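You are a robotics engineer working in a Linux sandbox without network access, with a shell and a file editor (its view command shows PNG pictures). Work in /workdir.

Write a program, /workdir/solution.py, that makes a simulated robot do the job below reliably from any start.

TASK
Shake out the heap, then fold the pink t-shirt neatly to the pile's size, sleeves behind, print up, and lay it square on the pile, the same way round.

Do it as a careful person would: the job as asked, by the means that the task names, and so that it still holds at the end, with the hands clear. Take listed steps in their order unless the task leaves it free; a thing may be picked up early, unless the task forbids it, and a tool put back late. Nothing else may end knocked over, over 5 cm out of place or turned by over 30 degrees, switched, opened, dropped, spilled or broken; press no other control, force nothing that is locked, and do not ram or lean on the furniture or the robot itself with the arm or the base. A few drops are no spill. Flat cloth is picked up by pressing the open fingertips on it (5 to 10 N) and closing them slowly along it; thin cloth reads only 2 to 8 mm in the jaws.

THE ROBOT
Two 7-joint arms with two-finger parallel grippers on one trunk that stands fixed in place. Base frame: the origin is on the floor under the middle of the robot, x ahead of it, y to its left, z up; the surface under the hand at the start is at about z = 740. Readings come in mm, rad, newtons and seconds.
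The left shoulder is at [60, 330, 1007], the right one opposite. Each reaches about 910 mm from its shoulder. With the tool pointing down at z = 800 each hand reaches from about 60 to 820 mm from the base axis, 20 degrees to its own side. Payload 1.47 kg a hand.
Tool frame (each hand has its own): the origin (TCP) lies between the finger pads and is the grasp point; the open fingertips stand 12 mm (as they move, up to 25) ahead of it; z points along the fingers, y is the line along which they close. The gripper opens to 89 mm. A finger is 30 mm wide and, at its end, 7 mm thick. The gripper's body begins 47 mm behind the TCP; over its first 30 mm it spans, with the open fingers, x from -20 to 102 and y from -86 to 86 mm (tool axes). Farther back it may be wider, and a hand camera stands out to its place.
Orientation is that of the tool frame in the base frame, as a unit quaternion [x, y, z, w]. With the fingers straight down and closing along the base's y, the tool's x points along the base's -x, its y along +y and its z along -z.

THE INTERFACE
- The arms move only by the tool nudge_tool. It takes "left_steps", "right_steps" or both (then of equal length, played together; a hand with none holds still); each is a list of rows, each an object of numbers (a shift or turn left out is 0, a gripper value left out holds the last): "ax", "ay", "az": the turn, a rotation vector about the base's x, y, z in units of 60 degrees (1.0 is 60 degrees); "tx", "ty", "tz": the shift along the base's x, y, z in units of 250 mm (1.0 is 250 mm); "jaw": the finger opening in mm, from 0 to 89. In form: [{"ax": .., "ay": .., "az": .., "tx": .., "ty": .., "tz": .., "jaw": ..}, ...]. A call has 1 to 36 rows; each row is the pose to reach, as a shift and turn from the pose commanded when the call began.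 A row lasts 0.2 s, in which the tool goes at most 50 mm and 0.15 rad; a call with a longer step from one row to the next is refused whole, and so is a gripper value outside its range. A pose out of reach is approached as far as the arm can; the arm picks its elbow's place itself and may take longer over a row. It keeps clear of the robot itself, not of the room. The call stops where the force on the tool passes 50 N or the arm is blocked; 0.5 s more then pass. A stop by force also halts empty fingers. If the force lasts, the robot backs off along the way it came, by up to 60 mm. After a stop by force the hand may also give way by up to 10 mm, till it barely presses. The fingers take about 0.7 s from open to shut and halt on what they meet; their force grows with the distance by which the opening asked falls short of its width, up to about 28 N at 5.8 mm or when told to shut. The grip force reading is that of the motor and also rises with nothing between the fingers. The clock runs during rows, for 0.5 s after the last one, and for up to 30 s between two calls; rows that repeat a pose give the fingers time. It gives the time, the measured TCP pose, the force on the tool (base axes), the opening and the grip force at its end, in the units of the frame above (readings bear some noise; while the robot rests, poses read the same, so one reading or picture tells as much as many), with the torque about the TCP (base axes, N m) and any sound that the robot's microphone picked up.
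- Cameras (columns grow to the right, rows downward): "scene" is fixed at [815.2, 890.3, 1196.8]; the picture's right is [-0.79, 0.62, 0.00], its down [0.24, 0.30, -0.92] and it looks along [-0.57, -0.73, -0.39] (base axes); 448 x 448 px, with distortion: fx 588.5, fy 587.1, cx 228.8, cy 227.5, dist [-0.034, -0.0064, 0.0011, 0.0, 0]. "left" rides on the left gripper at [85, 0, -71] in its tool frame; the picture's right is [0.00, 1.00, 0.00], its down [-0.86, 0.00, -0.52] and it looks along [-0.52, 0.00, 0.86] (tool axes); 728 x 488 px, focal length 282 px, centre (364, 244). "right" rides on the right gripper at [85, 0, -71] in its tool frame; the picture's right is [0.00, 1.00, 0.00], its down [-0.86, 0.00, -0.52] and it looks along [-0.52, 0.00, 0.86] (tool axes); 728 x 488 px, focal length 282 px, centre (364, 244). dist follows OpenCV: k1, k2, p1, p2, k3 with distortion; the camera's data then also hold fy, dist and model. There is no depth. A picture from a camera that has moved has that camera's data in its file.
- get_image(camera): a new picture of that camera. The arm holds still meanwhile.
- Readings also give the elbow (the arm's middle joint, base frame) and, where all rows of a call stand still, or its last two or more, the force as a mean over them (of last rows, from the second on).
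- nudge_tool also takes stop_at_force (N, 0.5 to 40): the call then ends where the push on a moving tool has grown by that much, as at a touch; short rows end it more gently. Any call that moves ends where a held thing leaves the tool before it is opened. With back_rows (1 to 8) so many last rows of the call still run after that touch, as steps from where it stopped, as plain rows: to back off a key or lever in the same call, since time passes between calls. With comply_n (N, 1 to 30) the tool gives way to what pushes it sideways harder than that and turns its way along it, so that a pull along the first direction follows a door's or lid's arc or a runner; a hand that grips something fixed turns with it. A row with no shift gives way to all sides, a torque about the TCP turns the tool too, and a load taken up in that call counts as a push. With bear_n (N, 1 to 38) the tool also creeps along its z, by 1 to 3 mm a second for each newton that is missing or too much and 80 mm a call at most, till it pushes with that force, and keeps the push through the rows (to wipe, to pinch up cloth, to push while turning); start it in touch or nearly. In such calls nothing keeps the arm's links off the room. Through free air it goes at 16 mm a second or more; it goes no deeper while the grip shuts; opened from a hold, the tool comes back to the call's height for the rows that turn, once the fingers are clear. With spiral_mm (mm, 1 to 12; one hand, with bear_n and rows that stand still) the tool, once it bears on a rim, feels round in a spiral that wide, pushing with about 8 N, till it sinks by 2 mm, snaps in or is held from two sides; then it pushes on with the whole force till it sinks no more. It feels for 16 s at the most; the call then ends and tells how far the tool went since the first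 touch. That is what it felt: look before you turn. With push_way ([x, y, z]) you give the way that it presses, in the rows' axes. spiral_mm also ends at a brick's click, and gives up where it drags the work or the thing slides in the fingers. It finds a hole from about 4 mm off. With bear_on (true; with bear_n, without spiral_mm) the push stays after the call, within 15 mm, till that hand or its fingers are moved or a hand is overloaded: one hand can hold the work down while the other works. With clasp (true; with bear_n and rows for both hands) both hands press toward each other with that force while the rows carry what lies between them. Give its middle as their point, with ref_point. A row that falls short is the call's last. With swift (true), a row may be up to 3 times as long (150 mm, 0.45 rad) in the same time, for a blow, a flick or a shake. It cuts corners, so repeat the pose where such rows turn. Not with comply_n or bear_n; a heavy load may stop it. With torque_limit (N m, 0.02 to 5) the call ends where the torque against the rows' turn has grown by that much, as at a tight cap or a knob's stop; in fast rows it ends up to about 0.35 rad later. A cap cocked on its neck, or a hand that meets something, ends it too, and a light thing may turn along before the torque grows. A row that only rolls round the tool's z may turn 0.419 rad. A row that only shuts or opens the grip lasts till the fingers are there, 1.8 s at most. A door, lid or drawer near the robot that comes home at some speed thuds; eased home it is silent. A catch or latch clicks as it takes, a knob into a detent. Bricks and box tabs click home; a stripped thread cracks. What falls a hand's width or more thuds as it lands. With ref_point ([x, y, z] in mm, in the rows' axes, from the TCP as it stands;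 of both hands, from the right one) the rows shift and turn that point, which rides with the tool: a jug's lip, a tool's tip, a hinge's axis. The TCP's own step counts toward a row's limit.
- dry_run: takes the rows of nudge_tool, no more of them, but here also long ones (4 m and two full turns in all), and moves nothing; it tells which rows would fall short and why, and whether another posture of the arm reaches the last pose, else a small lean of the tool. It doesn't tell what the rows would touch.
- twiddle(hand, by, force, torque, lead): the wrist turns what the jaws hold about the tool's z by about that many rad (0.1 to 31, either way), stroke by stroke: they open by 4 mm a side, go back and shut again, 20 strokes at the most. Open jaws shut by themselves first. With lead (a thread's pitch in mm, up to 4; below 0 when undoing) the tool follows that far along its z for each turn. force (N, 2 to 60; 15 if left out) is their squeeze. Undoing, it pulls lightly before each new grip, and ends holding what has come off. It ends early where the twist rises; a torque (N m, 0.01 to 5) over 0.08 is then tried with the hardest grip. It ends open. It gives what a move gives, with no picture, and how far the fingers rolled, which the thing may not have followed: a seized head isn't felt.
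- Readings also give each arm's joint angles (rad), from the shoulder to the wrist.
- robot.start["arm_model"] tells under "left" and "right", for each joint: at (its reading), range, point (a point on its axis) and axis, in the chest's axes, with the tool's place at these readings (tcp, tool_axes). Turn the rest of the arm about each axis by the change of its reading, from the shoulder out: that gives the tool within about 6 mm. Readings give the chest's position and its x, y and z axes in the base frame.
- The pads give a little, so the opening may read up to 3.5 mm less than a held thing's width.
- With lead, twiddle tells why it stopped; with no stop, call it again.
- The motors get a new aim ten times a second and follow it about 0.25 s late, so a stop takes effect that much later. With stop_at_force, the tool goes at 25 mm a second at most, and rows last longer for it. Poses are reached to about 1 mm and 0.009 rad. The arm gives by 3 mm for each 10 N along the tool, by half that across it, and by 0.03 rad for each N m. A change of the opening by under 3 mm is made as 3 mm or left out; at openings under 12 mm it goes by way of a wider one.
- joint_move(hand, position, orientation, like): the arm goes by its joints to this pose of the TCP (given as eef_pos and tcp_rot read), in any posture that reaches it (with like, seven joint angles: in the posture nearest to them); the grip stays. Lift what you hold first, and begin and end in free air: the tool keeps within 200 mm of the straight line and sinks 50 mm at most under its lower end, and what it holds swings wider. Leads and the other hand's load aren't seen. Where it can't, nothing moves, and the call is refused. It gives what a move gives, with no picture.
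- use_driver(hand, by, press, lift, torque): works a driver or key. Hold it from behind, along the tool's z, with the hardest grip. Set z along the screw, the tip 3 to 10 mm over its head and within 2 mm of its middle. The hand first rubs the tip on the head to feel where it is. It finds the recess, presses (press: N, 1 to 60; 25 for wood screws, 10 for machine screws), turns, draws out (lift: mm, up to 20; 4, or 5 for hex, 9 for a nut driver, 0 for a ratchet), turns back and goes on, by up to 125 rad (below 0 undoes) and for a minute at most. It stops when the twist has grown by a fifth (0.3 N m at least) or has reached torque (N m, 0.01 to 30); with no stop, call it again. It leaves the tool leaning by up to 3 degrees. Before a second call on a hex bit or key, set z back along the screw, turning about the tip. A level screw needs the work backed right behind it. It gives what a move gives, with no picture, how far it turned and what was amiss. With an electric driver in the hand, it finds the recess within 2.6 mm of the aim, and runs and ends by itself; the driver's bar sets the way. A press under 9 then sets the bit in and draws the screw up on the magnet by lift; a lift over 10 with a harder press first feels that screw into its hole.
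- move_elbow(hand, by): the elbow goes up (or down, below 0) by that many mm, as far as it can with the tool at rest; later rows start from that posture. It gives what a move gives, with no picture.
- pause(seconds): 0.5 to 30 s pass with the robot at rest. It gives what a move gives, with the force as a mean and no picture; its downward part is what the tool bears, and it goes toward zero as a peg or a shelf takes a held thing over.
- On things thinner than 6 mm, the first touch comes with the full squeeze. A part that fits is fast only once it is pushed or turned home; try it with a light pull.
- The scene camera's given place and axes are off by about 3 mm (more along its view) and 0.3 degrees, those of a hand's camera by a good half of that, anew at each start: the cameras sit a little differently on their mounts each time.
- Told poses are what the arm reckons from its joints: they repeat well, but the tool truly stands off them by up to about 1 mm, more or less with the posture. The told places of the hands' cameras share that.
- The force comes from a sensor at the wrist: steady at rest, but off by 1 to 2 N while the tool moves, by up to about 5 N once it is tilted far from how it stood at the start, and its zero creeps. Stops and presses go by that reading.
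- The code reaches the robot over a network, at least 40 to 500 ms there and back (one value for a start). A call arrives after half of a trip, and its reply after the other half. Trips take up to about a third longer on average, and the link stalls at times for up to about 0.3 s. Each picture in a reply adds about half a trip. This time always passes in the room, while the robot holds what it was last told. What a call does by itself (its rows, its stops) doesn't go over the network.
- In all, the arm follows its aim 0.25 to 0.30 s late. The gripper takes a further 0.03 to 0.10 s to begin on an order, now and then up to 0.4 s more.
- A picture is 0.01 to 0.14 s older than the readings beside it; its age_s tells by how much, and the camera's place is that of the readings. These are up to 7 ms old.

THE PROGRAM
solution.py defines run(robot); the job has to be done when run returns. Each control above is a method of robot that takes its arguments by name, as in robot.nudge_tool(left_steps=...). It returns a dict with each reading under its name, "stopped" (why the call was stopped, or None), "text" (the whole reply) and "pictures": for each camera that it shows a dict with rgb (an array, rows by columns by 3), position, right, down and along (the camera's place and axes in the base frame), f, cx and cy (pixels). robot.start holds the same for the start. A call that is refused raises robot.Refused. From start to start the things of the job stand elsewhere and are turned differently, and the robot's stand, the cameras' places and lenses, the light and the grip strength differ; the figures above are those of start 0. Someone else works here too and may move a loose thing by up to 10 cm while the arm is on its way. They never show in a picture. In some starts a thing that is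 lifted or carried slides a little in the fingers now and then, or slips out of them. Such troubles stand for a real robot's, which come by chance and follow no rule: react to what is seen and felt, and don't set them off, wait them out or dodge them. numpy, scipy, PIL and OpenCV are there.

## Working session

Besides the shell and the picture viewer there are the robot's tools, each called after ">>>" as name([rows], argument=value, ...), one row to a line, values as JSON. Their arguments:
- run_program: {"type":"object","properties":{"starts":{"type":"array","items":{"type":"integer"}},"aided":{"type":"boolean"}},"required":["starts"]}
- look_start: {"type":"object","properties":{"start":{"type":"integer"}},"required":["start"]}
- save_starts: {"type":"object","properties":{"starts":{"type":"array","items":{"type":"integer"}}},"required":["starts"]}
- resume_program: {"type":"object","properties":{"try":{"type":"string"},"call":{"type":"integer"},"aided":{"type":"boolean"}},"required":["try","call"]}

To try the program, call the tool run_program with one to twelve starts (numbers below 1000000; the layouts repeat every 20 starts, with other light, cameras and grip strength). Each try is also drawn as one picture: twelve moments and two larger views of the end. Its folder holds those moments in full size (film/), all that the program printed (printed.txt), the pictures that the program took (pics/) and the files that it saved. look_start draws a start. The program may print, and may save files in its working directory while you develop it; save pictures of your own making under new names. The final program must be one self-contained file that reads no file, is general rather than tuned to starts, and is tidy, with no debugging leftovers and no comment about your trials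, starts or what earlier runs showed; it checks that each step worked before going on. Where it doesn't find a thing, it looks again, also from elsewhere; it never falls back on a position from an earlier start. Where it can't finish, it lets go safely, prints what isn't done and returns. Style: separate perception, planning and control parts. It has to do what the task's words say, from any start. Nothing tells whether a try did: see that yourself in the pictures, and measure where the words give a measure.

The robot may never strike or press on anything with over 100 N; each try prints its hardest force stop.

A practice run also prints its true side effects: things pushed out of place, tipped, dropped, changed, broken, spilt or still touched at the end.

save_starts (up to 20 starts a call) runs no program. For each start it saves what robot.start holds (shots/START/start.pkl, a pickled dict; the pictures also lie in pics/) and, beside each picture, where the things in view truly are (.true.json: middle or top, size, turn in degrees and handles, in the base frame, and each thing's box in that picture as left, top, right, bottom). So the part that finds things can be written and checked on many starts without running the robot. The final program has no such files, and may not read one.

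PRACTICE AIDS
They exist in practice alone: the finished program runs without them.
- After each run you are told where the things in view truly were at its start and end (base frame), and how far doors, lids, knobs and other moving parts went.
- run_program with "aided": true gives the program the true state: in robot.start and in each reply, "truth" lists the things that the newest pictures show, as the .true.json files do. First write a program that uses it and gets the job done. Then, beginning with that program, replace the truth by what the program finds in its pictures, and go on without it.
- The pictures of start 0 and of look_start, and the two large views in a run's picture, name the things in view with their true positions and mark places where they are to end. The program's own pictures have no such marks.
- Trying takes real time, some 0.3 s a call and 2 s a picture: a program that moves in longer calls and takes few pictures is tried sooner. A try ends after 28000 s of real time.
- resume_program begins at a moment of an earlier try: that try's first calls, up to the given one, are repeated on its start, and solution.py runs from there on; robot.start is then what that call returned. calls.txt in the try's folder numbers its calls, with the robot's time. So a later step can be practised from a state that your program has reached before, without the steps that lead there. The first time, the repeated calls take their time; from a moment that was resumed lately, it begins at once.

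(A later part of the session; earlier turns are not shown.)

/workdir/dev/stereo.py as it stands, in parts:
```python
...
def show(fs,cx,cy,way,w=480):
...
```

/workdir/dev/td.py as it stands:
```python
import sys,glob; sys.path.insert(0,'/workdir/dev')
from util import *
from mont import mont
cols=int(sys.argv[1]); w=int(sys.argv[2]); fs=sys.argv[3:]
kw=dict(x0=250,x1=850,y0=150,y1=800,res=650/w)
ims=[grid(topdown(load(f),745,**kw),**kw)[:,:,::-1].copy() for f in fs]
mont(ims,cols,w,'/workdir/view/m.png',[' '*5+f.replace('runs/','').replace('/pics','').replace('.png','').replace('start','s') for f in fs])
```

```bash
cd /workdir; cat dev/mock.py dev/kin.py dev/mont.py dev/exp.sh; ls runs; cat runs/013_start1/calls.txt | cut -c1-150 | tail -50; ls shots/0 shots/0/pics; cat shots/0/pics/*left.true.json | head -80
```

```text
"""Kinematic stand-in for the robot: checks row limits and rough reach; replays pictures."""
import sys,pickle,json,runpy,os,numpy as np
from scipy.spatial.transform import Rotation as Rot
sys.path.insert(0,'/workdir/dev'); from kin import Kin
SH={'left':np.array([60,330,1007.]),'right':np.array([60,-330,1007.])}
def reach(h,p,R):
    z=R.apply([0,0,1]); d=p-247*z-SH[h]; a=d@z; r=np.linalg.norm(d-a*z)
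    return np.hypot(a,r-76)
class Mock:
    class Refused(Exception): pass
    def __init__(s,n=0):
        s.start=pickle.load(open(f'/workdir/shots/{n}/start.pkl','rb'))
        s.start['truth']=json.load(open(f'/workdir/shots/{n}/pics/000_right.true.json'))['things']
        s.p={h:np.array(s.start[h+'_eef_pos']) for h in SH}; s.R={h:Rot.from_quat(s.start[h+'_tcp_rot']) for h in SH}; s.j={h:89 for h in SH}; s.t=0
        s.k={h:Kin(s.start['arm_model'][h]) for h in SH}; s.q={h:s.k[h].q0.copy() for h in SH}
    def read(s):
        r=dict(stopped=None,text='',time=s.t,truth=s.start['truth'])
        for h in SH: r.update({h+'_eef_pos':list(s.p[h].round(1)),h+'_tcp_rot':list(s.R[h].as_quat()),h+'_wrist_force':[0,0,0],h+'_opening':max(s.j[h],4),h+'_grip_force':0,h+'_joint angles':s.q[h].round(3).tolist(),h+'_elbow':[0,0,0]})
        return r
    def nudge_tool(s,left_steps=None,right_steps=None,swift=False,**k):
        for h,rows in (('left',left_steps),('right',right_steps)):
            if not rows: continue
            assert len(rows)<=36
            p0,R0=s.p[h],s.R[h]; worst=0
            for r in rows:
                p=p0+250*np.array([r.get(k,0) for k in ('tx','ty','tz')]); R=Rot.from_rotvec(np.radians(60)*np.array([r.get(k,0) for k in ('ax','ay','az')]))*R0
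                m=3 if swift else 1
                assert np.linalg.norm(p-s.p[h])<=50*m and (R*s.R[h].inv()).magnitude()<=0.15*m,(np.linalg.norm(p-s.p[h]),(R*s.R[h].inv()).magnitude())
                s.p[h],s.R[h]=p,R; s.j[h]=r.get('jaw',s.j[h])
                s.q[h],e,a=s.k[h].ik(s.q[h],p,R.as_matrix())
                if e+300*a>max(3,worst): worst=e+300*a; wp=p
            if worst: print('REACH',h,wp.round(),round(worst))
            if os.environ.get('V'): print(h,p.round(),s.q[h].round(2))
        s.t+=0.2*len(left_steps or right_steps)+0.7
        return s.read()
    def pause(s,seconds): s.t+=seconds; return s.read()
    def get_image(s,camera): return dict(pictures={camera:s.start['pictures'][camera]},truth=s.start['truth'],text='')
if __name__=='__main__':
    os.makedirs('/tmp/mock',exist_ok=True); os.chdir('/tmp/mock')
    m=Mock(int(sys.argv[1]) if len(sys.argv)>1 else 0); runpy.run_path('/workdir/solution.py')['run'](m); print('ok',m.t)
import numpy as np,pickle
from scipy.spatial.transform import Rotation as Rot
def rodr(a,t):
    K=np.array([[0,-a[2],a[1]],[a[2],0,-a[0]],[-a[1],a[0],0]]); return np.eye(3)+np.sin(t)*K+(1-np.cos(t))*K@K
class Kin:
    def __init__(s,m):
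        s.q0=np.array(m['at']); s.rng=np.array(m['range']); s.P=np.array(m['point'])+[0,0,1007]; s.A=np.array(m['axis']); s.A/=np.linalg.norm(s.A,axis=1)[:,None]
        s.tcp=np.array(m['tcp'])+[0,0,1007]; s.R0=Rot.from_matrix(np.array(m['tool_axes']).T).as_matrix()
    def fk(s,q):
        R=np.eye(3); t=np.zeros(3); Ps=[];As=[]
        for i in range(7):
            Ps.append(R@s.P[i]+t); As.append(R@s.A[i]); Ri=rodr(s.A[i],q[i]-s.q0[i]); t=t+R@(s.P[i]-Ri@s.P[i]); R=R@Ri
        p=R@s.tcp+t; Ps=np.array(Ps); As=np.array(As)
        return p,R@s.R0,np.vstack([np.cross(As,p-Ps).T/300,As.T]),Ps
    def ik(s,q,p,R,it=25):
        q=q.copy()
        for _ in range(it):
            pp,RR,J,_=s.fk(q); e=np.r_[(p-pp)/300,Rot.from_matrix(R@RR.T).as_rotvec()]
            if np.linalg.norm(e)<1e-3: break
            free=np.ones(7)
            for _ in range(2):
                Jw=J*free; dq=Jw.T@np.linalg.solve(Jw@Jw.T+1e-3*np.eye(6),e)
                free[(q+dq<s.rng[:,0])|(q+dq>s.rng[:,1])]=0
            q=np.clip(q+dq*min(1,0.2/np.abs(dq).max()),s.rng[:,0],s.rng[:,1])
        return q,np.linalg.norm(e[:3])*300,np.linalg.norm(e[3:])
import sys,glob,cv2,numpy as np
def mont(files,cols,w,out,labels=None):
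    ims=[]
    for k,f in enumerate(files):
        im=cv2.imread(f) if isinstance(f,str) else f
        im=cv2.resize(im,(w,int(im.shape[0]*w/im.shape[1])),interpolation=cv2.INTER_AREA if im.shape[1]>w else cv2.INTER_CUBIC)
        lab=labels[k] if labels else (f.replace('runs/','').replace('/pics','').replace('.png','').replace('start','s') if isinstance(f,str) else '')
        cv2.putText(im,lab,(3,14),0,0.45,(0,0,0),3); cv2.putText(im,lab,(3,14),0,0.45,(0,255,255),1); ims.append(im)
    h=max(i.shape[0] for i in ims); ims=[cv2.copyMakeBorder(i,0,h-i.shape[0],0,0,0) for i in ims]
    while len(ims)%cols: ims.append(np.zeros_like(ims[0]))
    cv2.imwrite(out,np.vstack([np.hstack(ims[r:r+cols]) for r in range(0,len(ims),cols)]))
if __name__=='__main__':
    mont(sys.argv[3:],int(sys.argv[1]),int(sys.argv[2]),'/workdir/view/m.png')
#!/bin/bash
cat /workdir/dev/lib0.py - > /workdir/solution.py
002_start12
003_start0
004_start0
004_start1
004_start3
004_start6
005_start0
005_start1
005_start2
005_start3
005_start6
005_start8
006_start0
006_start1
006_start3
006_start6
007_start0
008_start0
008_start1
008_start10
008_start12
008_start14
008_start2
008_start3
008_start4
008_start5
008_start6
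008_start7
008_start8
009_start1
010_start1
011_start1
012_start1
013_start1
014_start1
015_start1
016_start1
017_start1
24 78.7 s nudge_tool
25 80.9 s nudge_tool
26 85.1 s nudge_tool
27 86.9 s nudge_tool
28 87.0 s get_image
29 91.0 s nudge_tool
30 92.2 s nudge_tool
31 93.8 s nudge_tool
32 95.5 s nudge_tool
33 102.2 s nudge_tool
34 105.4 s nudge_tool
35 108.0 s nudge_tool
36 108.8 s nudge_tool
37 112.2 s nudge_tool
38 117.9 s nudge_tool
39 119.1 s nudge_tool
40 122.6 s nudge_tool
41 123.6 s nudge_tool
42 123.7 s get_image
43 127.4 s nudge_tool
44 128.6 s nudge_tool
45 130.2 s nudge_tool
46 131.8 s nudge_tool
47 143.6 s nudge_tool
48 150.5 s nudge_tool
49 151.9 s nudge_tool
50 156.4 s nudge_tool
51 156.6 s get_image
52 159.6 s nudge_tool
53 160.8 s nudge_tool
54 162.5 s nudge_tool
55 164.0 s nudge_tool
56 170.9 s nudge_tool
57 175.2 s nudge_tool
58 176.9 s nudge_tool
59 177.7 s nudge_tool
60 180.5 s nudge_tool
61 186.9 s nudge_tool
62 188.9 s nudge_tool
63 193.6 s nudge_tool
64 193.7 s get_image
65 196.9 s nudge_tool
66 197.9 s nudge_tool
67 199.5 s nudge_tool
68 201.1 s nudge_tool
69 212.8 s nudge_tool
70 219.1 s nudge_tool
71 221.1 s nudge_tool
72 224.8 s nudge_tool
73 224.8 s get_image
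shots/0:
pics
start.pkl

shots/0/pics:
000_left.json
000_left.png
000_left.true.json
000_right.json
000_right.png
000_right.true.json
000_scene.json
000_scene.png
000_scene.true.json
{"time_s": 0.0, "things": [{"name": "pink t-shirt", "centre": [530.0, 390.0, 765.0], "corners": [[433.0, 341.0, 761.0], [556.0, 283.0, 745.0], [629.0, 353.0, 747.0], [529.0, 517.0, 753.0]], "top_z": 817.0, "own_corners": [[517.0, 361.0, 741.0], [546.0, 286.0, 741.0], [504.0, 313.0, 745.0], [540.0, 450.0, 748.0]], "lies_open": 0.25, "neck": [452.0, 316.0, 742.0], "box": [216, 196, 352, 296]}, {"name": "folded pink t-shirt", "centre": [501.0, 77.0, 770.0], "size": [180.0, 199.0, 20.0], "yaw": -98.0, "tilt": 0, "foot_top_z": [760.0, 781.0], "box": [2, 181, 151, 287]}, {"name": "folded pink t-shirt", "centre": [506.0, 81.0, 750.0], "size": [180.0, 199.0, 20.0], "yaw": -101.0, "tilt": 0, "foot_top_z": [737.0, 762.0], "box": [28, 179, 161, 283]}]}
```

```bash
cd /workdir; for r in 009 010 011 012 013 014 015; do echo == $r; ls runs/${r}_start*/pics/*.png | tr '\n' ' ' | sed 's/runs.[0-9a-z_]*.pics.//g'; echo; done; ls runs/013_start1; cut -c1-200 runs/013_start1/log.txt | sed 's/q\[[^]]*\]//g' | head -60
```

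```text
== 009
041_left.png 058_left.png 070_left.png 
== 010
070_left.png 082_left.png 
== 011
042_left.png 058_left.png 
== 012
074_left.png 
== 013
062_left.png 074_left.png 091_left.png 102_left.png 
== 014

== 015
110_scene.png 113_scene.png 115_scene.png 117_scene.png 121_left.png 122_scene.png 
calls.txt
film
film.png
log.txt
pics
printed.txt
solution.py
#1 t=123.6 r=1 look | L2 [499,480,1241] F[0.1,0.0,0.0] j88.7  | R2 [400,-129,1094] F[0.2,0.0,0.3] j88.7 
#2 t=123.6 r=2 look PIC1 left {'own_corners': [[300.0, 365.0, 757.0], [378.0, 624.0, 751.0], [655.0, 580.0, 744.0], [542.0, 218.0, 742.0]], 'neck': [691.0, 381.0, 743.0], 'lies_open': 0.9, 'top_z': 77
{'right': Pose(point=array([301.39707884, 362.9083724 ]), height=0.0, heading=71.44785886627885, lean=array([2.86350779, 8.53231054]), jaw=40.0), 'left': Pose(point=array([384.14105586, 609.45818447])
#3 t=127.4 r=4 __init__/take | L13 [384,610,855] F[0.1,0.1,0.6] j40.0  | R13 [300,360,853] F[0.1,0.1,0.2] j40.0 
#4 t=128.6 r=3 __init__/take/pinch | L2 [383,609,780] F[0.3,0.1,0.5] j40.0  | R2 [301,360,781] F[0.4,-0.2,0.6] j40.0 
#5 t=130.2 r=8 __init__/take/pinch | R1 [301,360,767] F[0.6,0.0,1.4] j40.3 
#6 t=131.8 r=10 __init__/take/pinch | L1 [384,610,767] F[-0.7,0.1,2.2] j39.6 
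#7 t=143.6 r=71 __init__/take/pinch | L4 [384,609,767] F[0.7,-0.4,3.9] j6.5  | R4 [301,360,768] F[0.4,-0.7,2.8] j3.2 
#8 t=150.5 r=47  | L27 [576,257,779] F[-0.4,-0.3,0.4] j2.9  | R27 [324,324,779] F[0.3,-0.1,0.5] j2.9 
#9 t=151.9 r=7 let_go/set_jaws | L1 [576,257,779] F[0.0,-0.2,0.4] j40.0  | R1 [324,324,779] F[0.3,-0.2,0.4] j39.6 
#10 t=156.4 r=9 look | L15 [500,478,1240] F[0.2,-0.3,0.7] j88.4  | R15 [400,-130,1094] F[0.3,-0.1,0.2] j88.4 
#11 t=156.4 r=2 look PIC2 left {'own_corners': [[320.0, 319.0, 772.0], [585.0, 252.0, 760.0], [656.0, 392.0, 744.0], [329.0, 478.0, 741.0]], 'neck': [498.0, 352.0, 742.0], 'lies_open': 0.47, 'top_z': 
[311.5 309. ] [587.  237.5]
{'right': Pose(point=array([580.346911  , 249.81813325]), height=0.0, heading=np.float64(13.545153783523105), lean=array([24.30464111,  5.85528997]), jaw=40.0), 'left': Pose(point=array([323.62754566,
#12 t=159.6 r=3 __init__/take | L11 [322,315,854] F[-0.2,0.2,0.5] j39.2  | R11 [570,248,852] F[0.0,0.0,-0.2] j39.6 
#13 t=160.8 r=3 __init__/take/pinch | L2 [323,315,779] F[0.0,-0.3,0.7] j39.6  | R2 [570,248,783] F[0.1,0.0,0.1] j39.6 
#14 t=162.5 r=10 __init__/take/pinch | R1 [570,248,770] F[0.3,-0.1,2.0] j39.6 
#15 t=164.0 r=8 __init__/take/pinch | L1 [323,315,767] F[-0.3,-1.0,2.7] j39.6 
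#16 t=170.9 r=43 __init__/take/pinch | L4 [324,315,767] F[0.3,-0.7,5.4] j7.6  | R4 [569,248,771] F[0.6,0.3,3.0] j3.2 
#17 t=175.2 r=25  | L18 [489,538,1254] F[-0.4,-1.1,-0.1] j3.2  | R18 [392,276,1249] F[0.8,0.5,0.2] j3.2 
#18 t=176.9 r=10 pull_taut | L2 [494,554,1253] F[-0.9,-2.6,0.4] j3.2 
width 267.89827035729826
#19 t=177.7 r=4  | L1 [490,542,1255] F[0.2,-0.8,0.2] j3.2  | R1 [392,277,1248] F[0.8,0.9,-0.1] j3.2 
#20 t=180.5 r=16 shake | L8 [490,542,1255] F[0.0,-0.8,0.2] j3.2  | R8 [391,276,1248] F[0.5,0.6,0.3] j3.2 
#21 t=186.9 r=36  | L25 [417,607,779] F[0.3,-0.8,0.5] j3.2  | R25 [323,351,779] F[0.6,-0.1,0.3] j2.9 
#22 t=188.9 r=9 let_go/set_jaws | L1 [417,607,779] F[0.4,-0.4,0.6] j40.0  | R1 [323,351,778] F[0.5,-0.1,0.2] j40.0 
#23 t=193.6 r=11 look | L19 [500,481,1240] F[0.2,-0.3,0.5] j88.7  | R19 [399,-131,1093] F[0.5,-0.5,0.2] j88.7 
#24 t=193.6 r=2 look PIC3 left {'own_corners': [[426.0, 599.0, 770.0], [309.0, 350.0, 764.0], [591.0, 254.0, 756.0], [685.0, 562.0, 756.0]], 'neck': [672.0, 355.0, 743.0], 'lies_open': 0.84, 'top_z': 
Frame(origin=array([340.98098232, 480.74253229]), way=342.0) 0.9079489191335091
{'right': Pose(point=array([473.28379487, 302.20041645]), height=0.0, heading=71.99999999999997, lean=array([ 4.32623792, 13.31479123]), jaw=40.0), 'left': Pose(point=array([553.63648454, 549.50056664
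#25 t=196.9 r=4 __init__/take | L11 [555,550,855] F[0.1,-0.5,0.9] j39.6  | R11 [470,297,853] F[0.2,-0.1,0.3] j40.0 
#26 t=197.9 r=2 __init__/take/pinch | L2 [554,551,781] F[0.3,-0.7,1.3] j39.6  | R2 [470,296,781] F[0.3,-0.3,0.6] j40.0 
#27 t=199.5 r=7 __init__/take/pinch | R1 [471,297,768] F[0.6,0.0,1.1] j40.0 
#28 t=201.1 r=9 __init__/take/pinch | L1 [554,551,767] F[0.3,-0.4,2.0] j39.6 
#29 t=212.8 r=75 __init__/take/pinch | L4 [554,550,768] F[-0.3,-1.3,4.6] j6.8  | R4 [470,297,768] F[0.1,0.6,3.0] j3.2 
#30 t=219.1 r=94  | L24 [330,554,781] F[0.0,-0.3,0.4] j3.6  | R24 [315,295,782] F[7.6,-0.7,0.3] j3.2 
#31 t=221.1 r=16 let_go/set_jaws | L1 [329,554,781] F[0.0,-0.4,0.6] j39.6  | R1 [315,295,782] F[0.0,-0.1,0.3] j40.0 
#32 t=224.8 r=8 look | L15 [500,480,1239] F[0.1,0.1,0.9] j88.7  | R15 [399,-130,1094] F[0.5,-0.1,0.1] j88.7 
#33 t=224.8 r=2 look PIC4 left {'own_corners': [[484.0, 571.0, 742.0], [460.0, 306.0, 741.0], [434.0, 284.0, 764.0], [400.0, 590.0, 744.0]], 'neck': [492.0, 409.0, 742.0], 'lies_open': 0.48, 'top_z': ls: cannot access 'runs/014_start*/pics/*.png': No such file or directory
```

```bash
cd /workdir; sed -n '/^class Hold/,/^import sys as _sys/p' runs/013_start1/solution.py | tail -60; echo ------; sed -n '/^def near_tip/,/^import sys as _sys/p' runs/014_start1/solution.py; echo -----;  sed -n '/^def near_tip/,/^import sys as _sys/p' runs/015_start1/solution.py;  echo -----;  sed -n '/^def near_tip/,/^import sys as _sys/p' runs/009_start1/solution.py
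```

```text
    def __init__(self, job, rp, lp, final_way=70.0, jaw=PINCH_JAW, clear=15.0):
        way = bearing(lp - rp)
        self.way = way + 360 if way < -100 else way
        self.width = length(lp - rp)
        turn = final_way - self.way
        self.poses = {}
        for hand, p in (("right", rp), ("left", lp)):
            opts = [pinching(hand, p, way + k, jaw) for k in (0, 180)]
            self.poses[hand] = min(opts, key=lambda q: abs(q.heading - outward(hand, p)) + abs(q.heading + turn - (55 if hand == "right" else 30)))
        print(self.poses)
        self.frame = Frame(rp, self.way - 90)
        job.take(self.poses, clear)
    def at(self, fr, h, u=0.0):
        t = fr.way + 90 - self.way
        return {"right": reaching("right", fr.to_table([u, 0]), h, self.poses["right"].heading + t),
                "left": reaching("left", fr.to_table([u, self.width]), h, self.poses["left"].heading + t)}

def mid(a, b):
    return Frame((a.origin + b.origin) / 2, (a.way + b.way) / 2)

def near_tip(shirt, p, way, r=60):
    o = shirt.outline
    return shirt.farthest(way, o[np.linalg.norm(o - p, axis=1) < r])

def run(robot):
    job = Job(robot)
    arms = job.arms
    shirt = job.look()
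    F, fit = match_flat_shape(shirt)
    H = Hold(job, shirt.inward(shirt.farthest(F.way - 135), 14), shirt.inward(shirt.farthest(F.way + 135), 14), -15.0)
    end = Frame(np.array([325.0, 325.0]), -105.0)
    arms.move(H.at(H.frame, 60), H.at(mid(H.frame, end), 300), H.at(end, 330, -115), H.at(end, 130, -115), H.at(end, 15))
    job.check_hold(HANDS); job.let_go(HANDS)
    shirt = job.look()
    near, far = near_tip(shirt, end.origin, end.way - 45), near_tip(shirt, end.to_table([0, H.width]), end.way + 45)
    print(near, far)
    H = Hold(job, shirt.inward(far, 14), shirt.inward(near, 14))
    m = Frame(np.array([400.0, 290.0]), -20.0)
    arms.move(H.at(H.frame, 60), H.at(mid(H.frame, m), 280), H.at(m, 490))
    job.check_hold(HANDS)
    H.width = arms.pull_taut(70, 60) - 14
    print("width", H.width)
    arms.move(H.at(m, 490))
    arms.shake(HANDS, 100.0)
    end = Frame(np.array([325.0, 355.0]), -20.0)
    arms.move(H.at(end, 425, 430), H.at(end, 425, 430), H.at(end, 15), step=40.0)
    job.check_hold(HANDS); job.let_go(HANDS)
    shirt = job.look()
    F, fit = match_flat_shape(shirt)
    print(F, fit)
    loc = F.from_table(shirt.outline)
    band = loc[np.abs(loc[:, 0] - 181) < 6]
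    H = Hold(job, F.to_table([181, band[:, 1].min() + 12]), F.to_table([181, band[:, 1].max() - 12]), 87.0)
    end = Frame(np.array([315.0, 295.0]), -3.0)
    arms.move(H.at(H.frame, 40), H.at(H.frame, 250), H.at(end, 235, 290), H.at(end, 235, 290), H.at(end, 18), step=35.0)
    job.check_hold(HANDS); job.let_go(HANDS)
    shirt = job.look()


import sys as _sys, time as _time, traceback as _tb
------
def near_tip(shirt, p, way, r=60):
    o = shirt.outline
    return shirt.farthest(way, o[np.linalg.norm(o - p, axis=1) < r])

def run(robot):
    job = Job(robot)
    arms = job.arms
    rp, lp = np.array([324.0, 324.0]), np.array([464.0, 322.0])
    poses = {"right": Pose(rp, 0.0, 180.0, np.array([12.0, 0.0]), 50.0), "left": Pose(lp, 0.0, 0.0, np.array([-15.0, 0.0]), 50.0)}
    job.take(poses, 22.0)
    G = Frame(np.array([455.0, 70.0]), 9.0)
    def at(v, h):
        return {"right": Pose(G.to_table([-79, v]), 41 + h, 189.0, unit(9) * 12, 0.0),
                "left": Pose(G.to_table([61, v]), 41 + h, 9.0, unit(9) * -5, 0.0)}
    arms.move({h: arms.pose[h].raised(50) for h in HANDS}, {h: replace(arms.pose[h].raised(360), point=arms.pose[h].point + [0, 40]) for h in HANDS}, step=35.0)
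    print([arms.readings[h + "_opening"] for h in HANDS])
    arms.picture("scene")
    arms.move(at(-55, 325), step=35.0)
    arms.wait(1.0)
    arms.picture("scene")
    arms.move(at(88, 172), at(88, 172), step=25.0)
    arms.picture("scene")
    arms.move(at(-88, 25), step=25.0)
    arms.picture("scene")
    job.let_go(HANDS)
    arms.move({h: arms.pose[h].raised(80) for h in HANDS})
    arms.move({"right": RIGHT_PARKED, "left": Pose(np.array([460.0, 70.0]), 330.0, 0.0, np.array([20.0, 0.0]), OPEN)})
    arms.picture("left")
    arms.picture("scene")


import sys as _sys, time as _time, traceback as _tb
-----
def near_tip(shirt, p, way, r=60):
    o = shirt.outline
    return shirt.farthest(way, o[np.linalg.norm(o - p, axis=1) < r])

def run(robot):
    job = Job(robot)
    arms = job.arms
    rp, lp = np.array([324.0, 324.0]), np.array([464.0, 322.0])
    poses = {"right": Pose(rp, 0.0, 180.0, np.array([12.0, 0.0]), 50.0), "left": Pose(lp, 0.0, 0.0, np.array([-15.0, 0.0]), 50.0)}
    job.take(poses, 22.0)
    G0 = Frame(np.array([403.0, 411.0]), 0.0)
    G = Frame(np.array([455.0, 70.0]), 9.0)
    def at(v, h, G=G):
        return {"right": reaching("right", G.to_table([-79, v]), 41 + h, G.way + 180, 0.0, unit(G.way) * 12),
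                "left": reaching("left", G.to_table([61, v]), 41 + h, G.way, 0.0, unit(G.way) * -12)}
    arms.move(at(-88, 10, G0), at(-70, 140, G0), at(-90, 320, G0), step=35.0)
    print([arms.readings[h + "_opening"] for h in HANDS])
    arms.picture("scene")
    arms.move(at(-55, 325), step=35.0)
    arms.wait(1.0)
    arms.picture("scene")
    arms.move(at(88, 172), at(88, 172), step=25.0)
    arms.picture("scene")
    arms.move(at(-88, 25), step=25.0)
    arms.picture("scene")
    job.let_go(HANDS)
    arms.move({h: arms.pose[h].raised(80) for h in HANDS})
    arms.move({"right": reaching("right", [300.0, -200.0], 250.0, 90.0, OPEN)}, {"left": Pose(np.array([460.0, 70.0]), 330.0, 0.0, np.array([20.0, 0.0]), OPEN)})
    arms.picture("left")
    arms.picture("scene")


import sys as _sys, time as _time, traceback as _tb
-----
```

```bash
cd /workdir; python3 dev/td.py 3 500 runs/009_start1/pics/041_left.png runs/013_start1/pics/062_left.png runs/013_start1/pics/074_left.png runs/013_start1/pics/091_left.png runs/013_start1/pics/102_left.png runs/012_start1/pics/074_left.png
```

```text
(no output)
```

View /workdir/view/m.png

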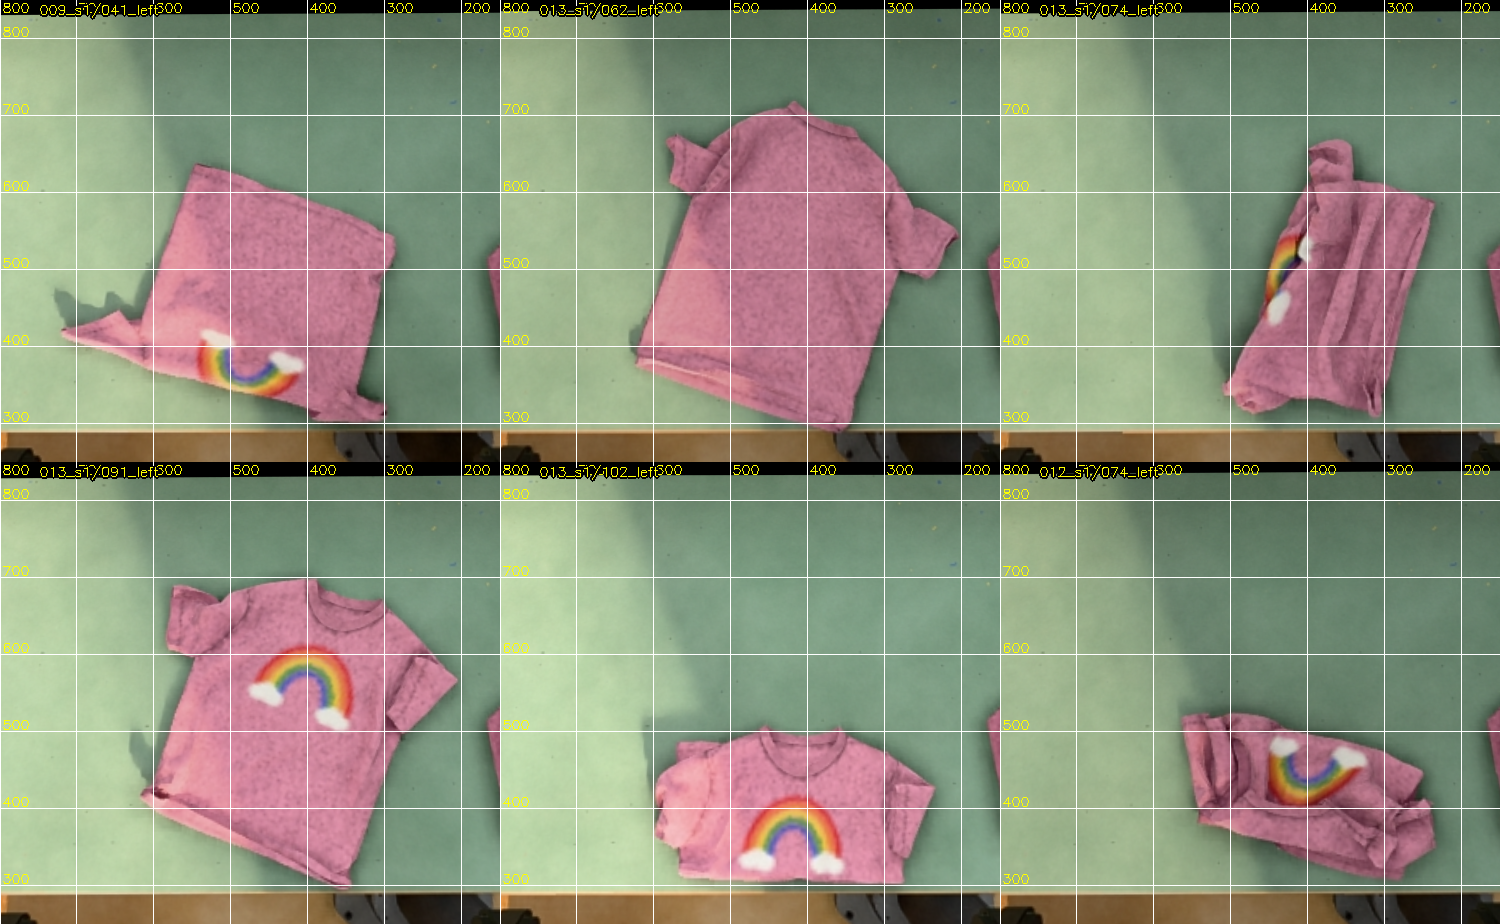

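```bash
cd /workdir; ls runs/016_start1/pics/*.png runs/017_start1/pics/*.png; python3 - <<'PY'
import sys; sys.path.insert(0,'dev')
import cv2, numpy as np, glob
from stereo import show
rows=[]
for r in ('016','017'):
    L=sorted(glob.glob(f'runs/{r}_start1/pics/*left.png'))
    rows.append(show(L[:3],455,70,9))
cv2.imwrite('view/m.png',np.vstack(rows))
PY
```

```text
runs/016_start1/pics/115_scene.png
runs/016_start1/pics/117_scene.png
runs/016_start1/pics/122_left.png
runs/016_start1/pics/123_scene.png
runs/016_start1/pics/130_left.png
runs/016_start1/pics/131_scene.png
runs/017_start1/pics/120_left.png
runs/017_start1/pics/122_left.png
runs/017_start1/pics/124_left.png
runs/017_start1/pics/126_right.png
```

View /workdir/view/m.png

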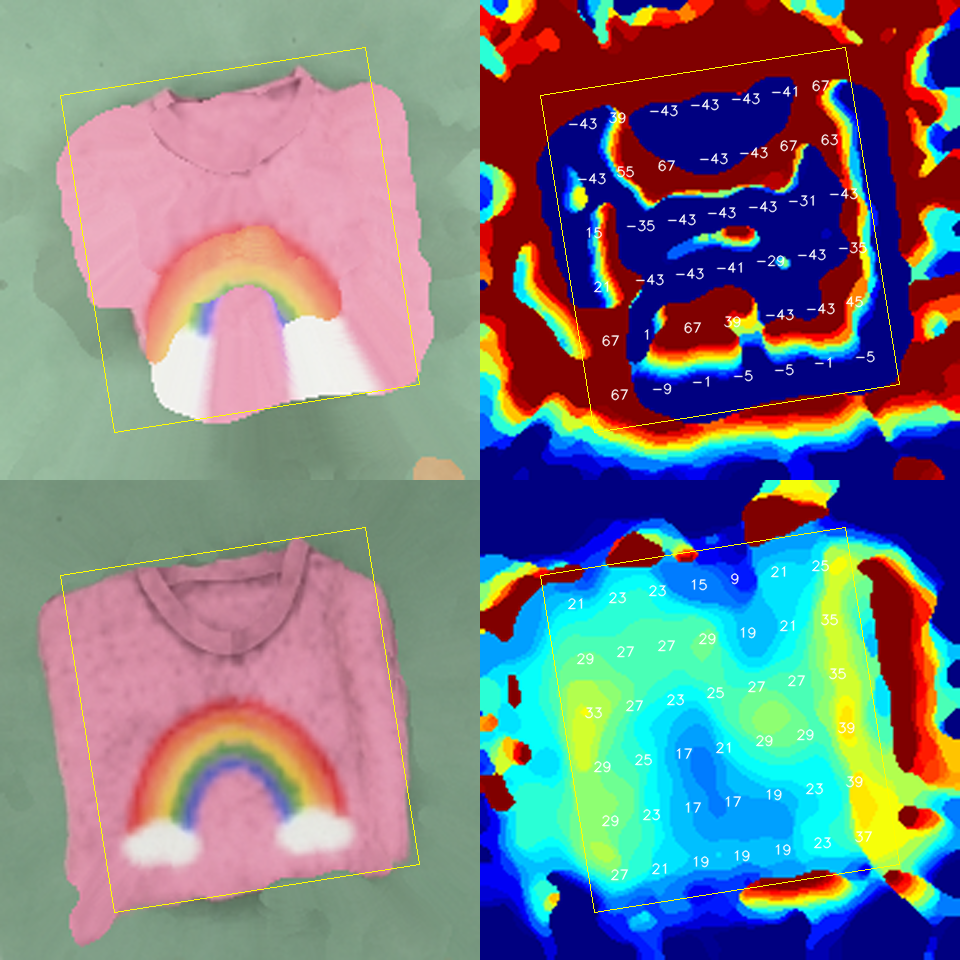

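```bash
cd /workdir; F=""; for s in 0 1 2 3 4 5; do F="$F $(ls runs/008_start$s/pics/*left.png | tail -4 | tr '\n' ' ')"; done; python3 dev/td.py 4 380 $F; for s in 0 1 2 3 4 5; do echo == $s; grep -E "^(look|pair|width|corners|setback)" runs/008_start$s/log.txt | cut -c1-150; done
```

```text
== 0
look 0 29484 Frame(origin=array([285.83328338, 238.59547843]), way=33.0) 0.25 0.0
look 1 44056 Frame(origin=array([323.1528606 , 256.36543096]), way=57.0) 0.373 0.0
pair [410. 268.] [444. 602.]
width 364.75274161435624
look 2 56624 Frame(origin=array([408.3701847, 340.7463754]), way=87.0) 0.479 0.0
pair [287. 354.] [540. 401.]
width 269.57828354373635
look 3 94056 Frame(origin=array([554.10848282, 634.47551057]), way=252.0) 0.781 0.0
corners [[678.0, 565.0], [409.0, 646.0], [290.0, 407.0], [593.0, 304.0]] [(2, 3)]
pair [290. 407.] [593. 304.]
width 364.0489118565272
look 4 88324 Frame(origin=array([619.94608912, 377.10690262]), way=150.0) 0.712 0.0
== 1
look 0 30100 Frame(origin=array([304.28409099, 218.56032136]), way=27.0) 0.255 0.0
look 1 49780 Frame(origin=array([603.75034996, 558.25060862]), way=207.0) 0.421 2216.0
pair [386. 266.] [518. 658.]
width 435.979182019724
look 2 82100 Frame(origin=array([623.37692456, 403.85845042]), way=162.0) 0.669 1252.0
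corners [[540.0, 289.0], [636.0, 545.0], [417.0, 719.0], [306.0, 303.0]] [(3, 2)]
pair [306. 303.] [417. 719.]
width 427.2861086785728
look 3 85304 Frame(origin=array([623.71978909, 392.43686386]), way=159.0) 0.685 1112.0
corners [[541.0, 274.0], [644.0, 533.0], [424.0, 715.0], [299.0, 301.0]] [(3, 2)]
pair [299. 301.] [424. 715.]
width 436.9545712533782
look 4 88444 Frame(origin=array([630.8484597 , 409.97521108]), way=162.0) 0.708 1200.0
== 2
look 0 29180 Frame(origin=array([270.11322824, 383.91830021]), way=0.0) 0.247 0.0
look 1 40176 Frame(origin=array([282.81121083, 290.36131556]), way=57.0) 0.34 0.0
pair [380. 272.] [440. 638.]
width 424.254410304819
look 2 83952 Frame(origin=array([628.5328716 , 380.28768298]), way=162.0) 0.683 0.0
corners [[538.0, 259.0], [637.0, 520.0], [417.0, 697.0], [308.0, 284.0]] [(3, 2)]
pair [308. 284.] [417. 697.]
width 424.19175983183277
look 3 85172 Frame(origin=array([630.91425662, 386.52059007]), way=162.0) 0.686 0.0
corners [[537.0, 264.0], [643.0, 522.0], [425.0, 712.0], [296.0, 296.0]] [(3, 2)]
pair [296. 296.] [425. 712.]
width 442.8744815150377
look 4 85720 Frame(origin=array([635.36778901, 401.91252764]), way=162.0) 0.691 0.0
== 3
look 0 28736 Frame(origin=array([234.74693551, 277.9393177 ]), way=18.0) 0.244 0.0
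look 1 28716 Frame(origin=array([229.72563755, 225.4974261 ]), way=45.0) 0.243 556.0
pair [360. 288.] [438. 544.]
width 462.5989973434052
look 2 92880 Frame(origin=array([630.70737163, 441.78527401]), way=162.0) 0.756 1472.0
corners [[578.0, 307.0], [665.0, 574.0], [434.0, 746.0], [290.0, 315.0]] [(3, 2)]
pair [290. 315.] [434. 746.]
width 462.2344530354956
look 3 90328 Frame(origin=array([642.88361835, 438.01918283]), way=162.0) 0.727 1484.0
corners [[588.0, 311.0], [665.0, 584.0], [434.0, 746.0], [306.0, 308.0]] [(3, 2)]
pair [306. 308.] [434. 746.]
width 462.7546344602452
look 4 88776 Frame(origin=array([640.83598238, 440.42425154]), way=165.0) 0.713 1432.0
== 4
look 0 29216 Frame(origin=array([508.41636339,  99.57267595]), way=87.0) 0.247 0.0
look 1 41928 Frame(origin=array([527.37475762, 628.30562199]), way=237.0) 0.355 0.0
pair [374. 282.] [434. 682.]
width 426.02330686880924
look 2 81740 Frame(origin=array([613.47082348, 388.57065733]), way=162.0) 0.659 0.0
corners [[533.0, 273.0], [632.0, 527.0], [413.0, 708.0], [300.0, 303.0]] [(3, 2)]
pair [300. 303.] [413. 708.]
width 421.2779320697659
look 3 83304 Frame(origin=array([621.92199126, 396.08972721]), way=162.0) 0.669 0.0
corners [[536.0, 273.0], [636.0, 531.0], [420.0, 715.0], [299.0, 307.0]] [(3, 2)]
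pair [299. 307.] [420. 715.]
width 425.9453229017522
look 4 84236 Frame(origin=array([625.83625624, 396.18212562]), way=162.0) 0.675 0.0
== 5
look 0 29532 Frame(origin=array([469.61463985, 106.73947667]), way=72.0) 0.25 0.0
look 1 41420 Frame(origin=array([521.6976791 , 635.12089156]), way=237.0) 0.351 0.0
pair [370. 286.] [432. 690.]
width 439.2811180217308
look 2 81968 Frame(origin=array([631.04839623, 393.07361503]), way=165.0) 0.657 0.0
corners [[533.0, 278.0], [629.0, 532.0], [418.0, 715.0], [294.0, 305.0]] [(3, 2)]
pair [294. 305.] [418. 715.]
width 435.37076685519753
look 3 83852 Frame(origin=array([634.27334097, 395.85231765]), way=162.0) 0.676 0.0
corners [[536.0, 277.0], [638.0, 537.0], [423.0, 723.0], [296.0, 309.0]] [(3, 2)]
pair [296. 309.] [423. 723.]
width 445.5010624528076
look 4 84780 Frame(origin=array([629.58286098, 415.77573192]), way=162.0) 0.682 0.0
```

View /workdir/view/m.png

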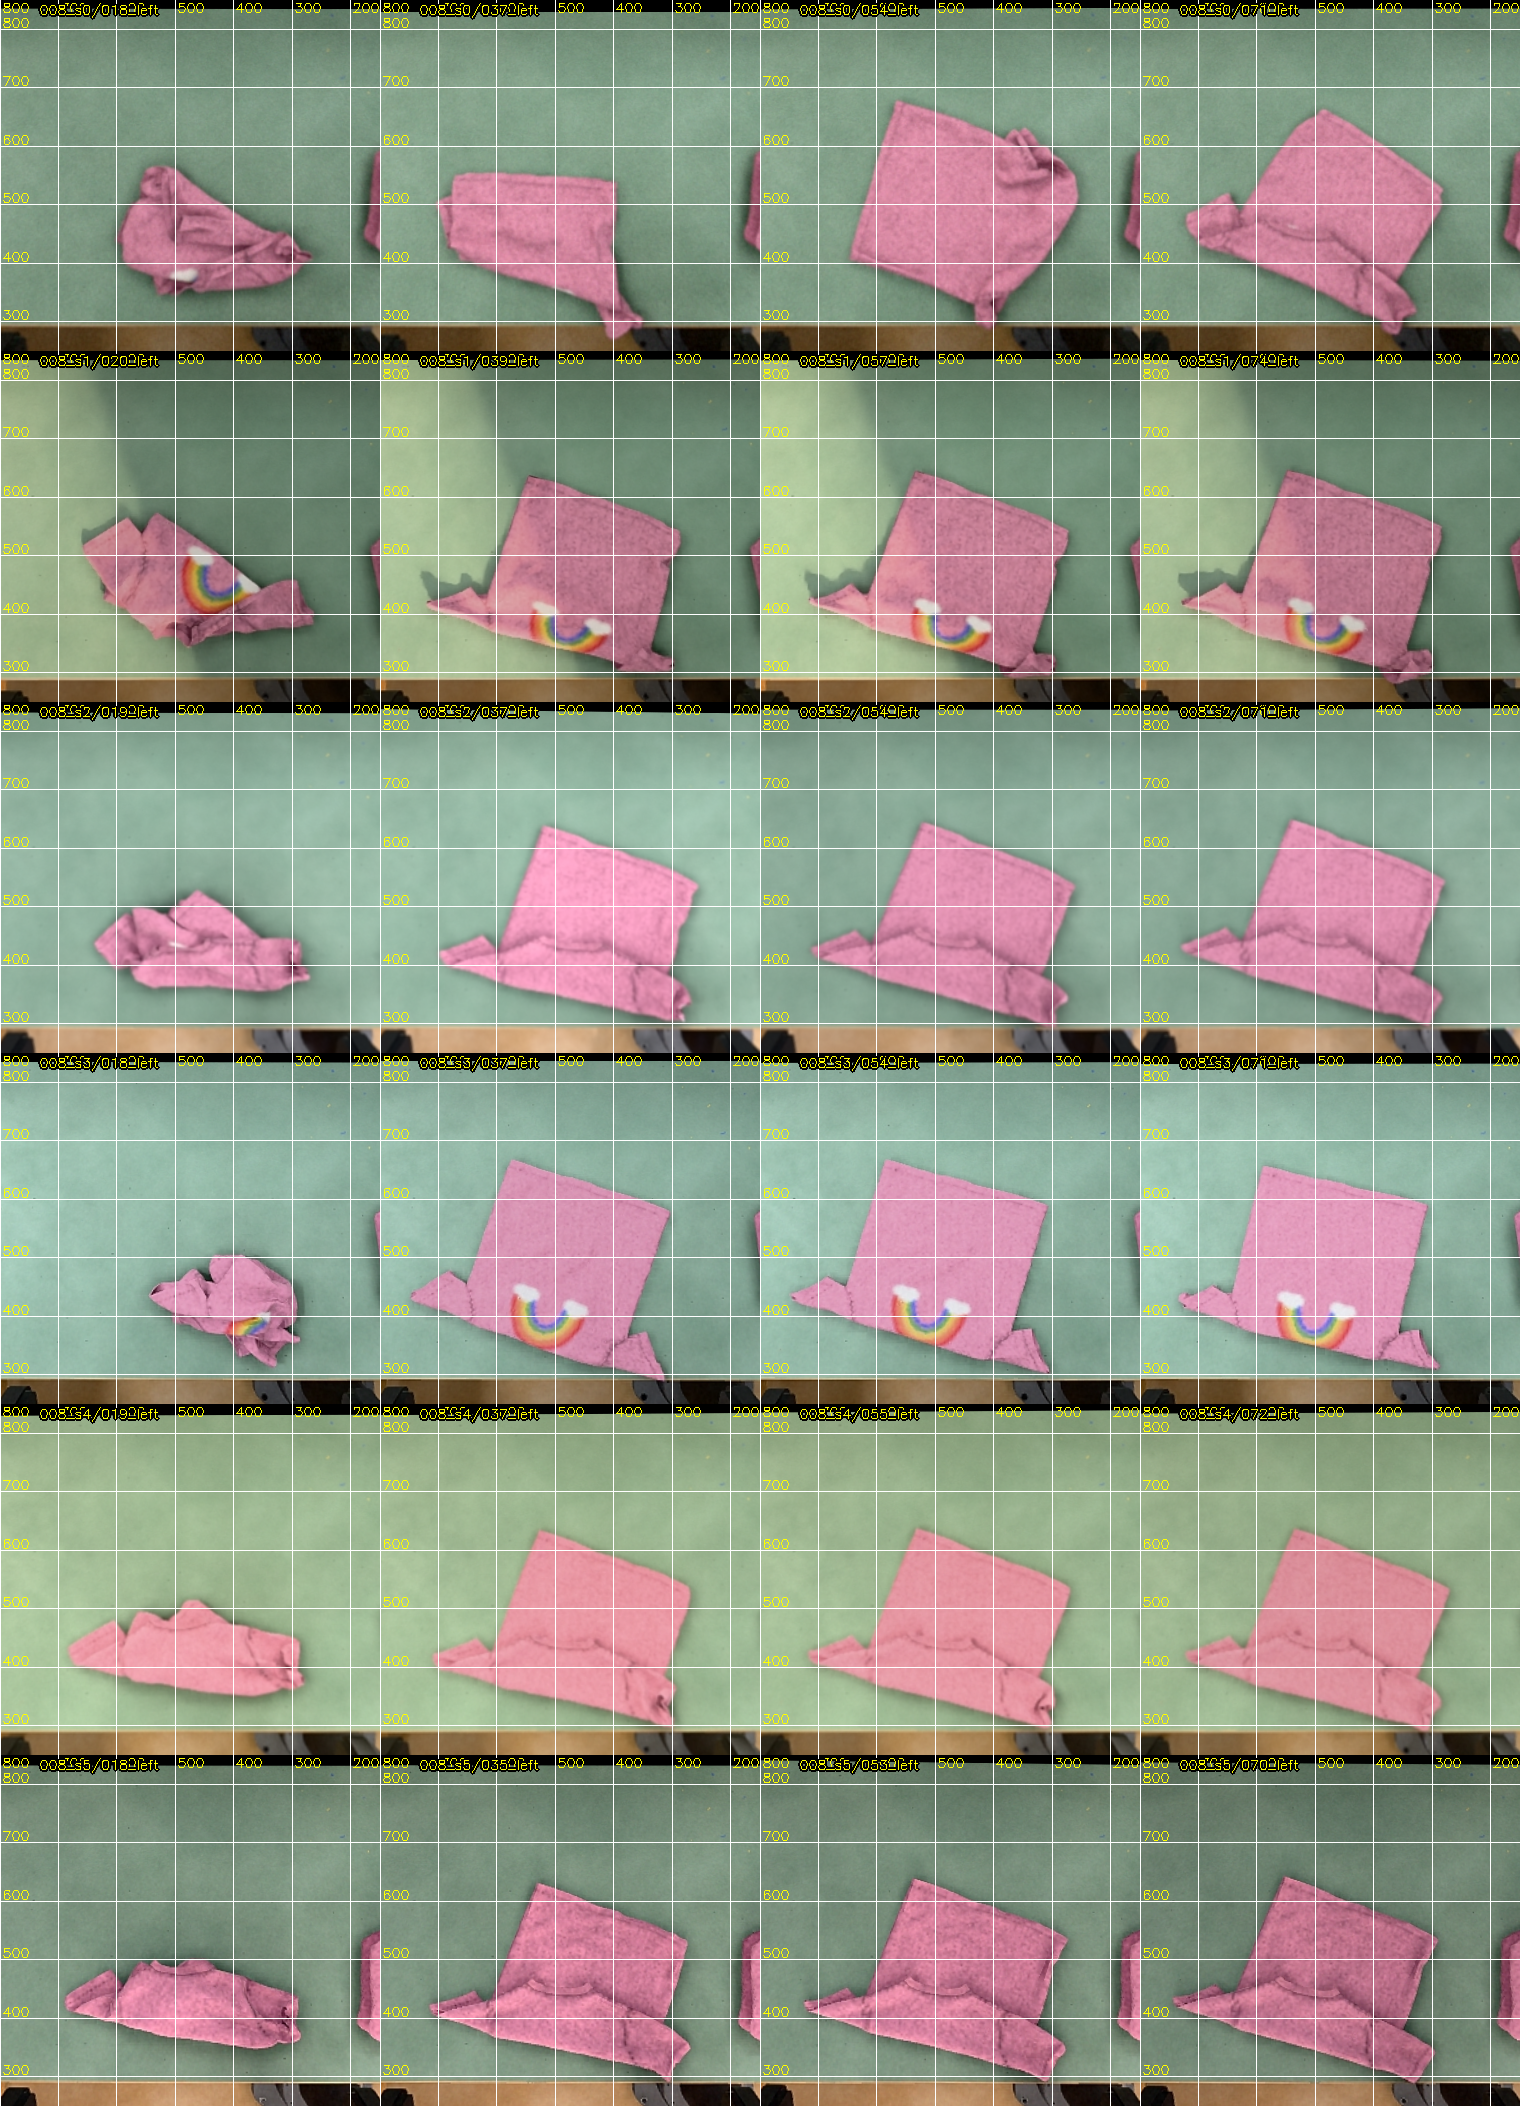

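```bash
cd /workdir; F=""; for s in 6 7 8 10 12 14; do F="$F $(ls runs/008_start$s/pics/*left.png | tail -4 | tr '\n' ' ')"; done; python3 dev/td.py 4 380 $F; for s in 6 7 8 10 12 14; do echo == $s; grep -E "^(look [1-4]|pair|width|setback)" runs/008_start$s/log.txt | sed 's/Frame.*)//' | tr '\n' ';' | cut -c1-400; echo; done
```

```text
== 6
look 1 44856  0.38 1184.0;pair [360. 266.] [544. 566.];width 399.103753993101;look 2 64140  0.535 1028.0;pair [276. 356.] [559. 511.];width 371.7581546017396;look 3 45364  0.384 1380.0;pair [336. 434.] [632. 545.];width 387.5880124692252;look 4 37176  0.315 1132.0;

== 7
look 1 53272  0.451 0.0;pair [392. 330.] [480. 716.];width 434.2865324213494;look 2 87208  0.723 0.0;pair [300. 295.] [646. 546.];width 447.0952566003998;look 3 84956  0.703 0.0;pair [278. 290.] [414. 721.];width 480.53995304647333;look 4 84296  0.702 0.0;

== 8
look 1 44180  0.374 972.0;pair [354. 264.] [446. 640.];width 452.1348313517369;look 2 57024  0.481 676.0;pair [302. 310.] [506. 408.];width 230.00312039293098;look 3 46660  0.395 728.0;pair [280. 375.] [630. 378.];width 386.4446958448441;look 4 51568  0.436 1176.0;

== 10
look 1 46204  0.391 1144.0;pair [378. 254.] [438. 634.];width 434.0330216204292;look 2 54600  0.459 676.0;pair [302. 298.] [503. 360.];width 223.3970124686566;look 3 49068  0.416 1020.0;pair [292. 415.] [647. 396.];width 426.52597169499046;look 4 49196  0.416 744.0;

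== 12
look 1 50192  0.425 1208.0;pair [358. 266.] [546. 582.];width 390.11515919763696;look 2 58524  0.493 956.0;pair [280. 289.] [539. 561.];width 451.3584561236287;look 3 78572  0.654 0.0;pair [567. 315.] [421. 732.];width 478.16556166486123;look 4 85384  0.695 0.0;

== 14
look 1 44380  0.375 652.0;pair [336. 252.] [420. 626.];width 444.22735779743897;look 2 57440  0.484 760.0;pair [295. 315.] [508. 404.];width 234.9517949351228;look 3 100608  0.829 0.0;pair [453. 210.] [365. 584.];width 465.70581488897363;look 4 97284  0.803 0.0;
```

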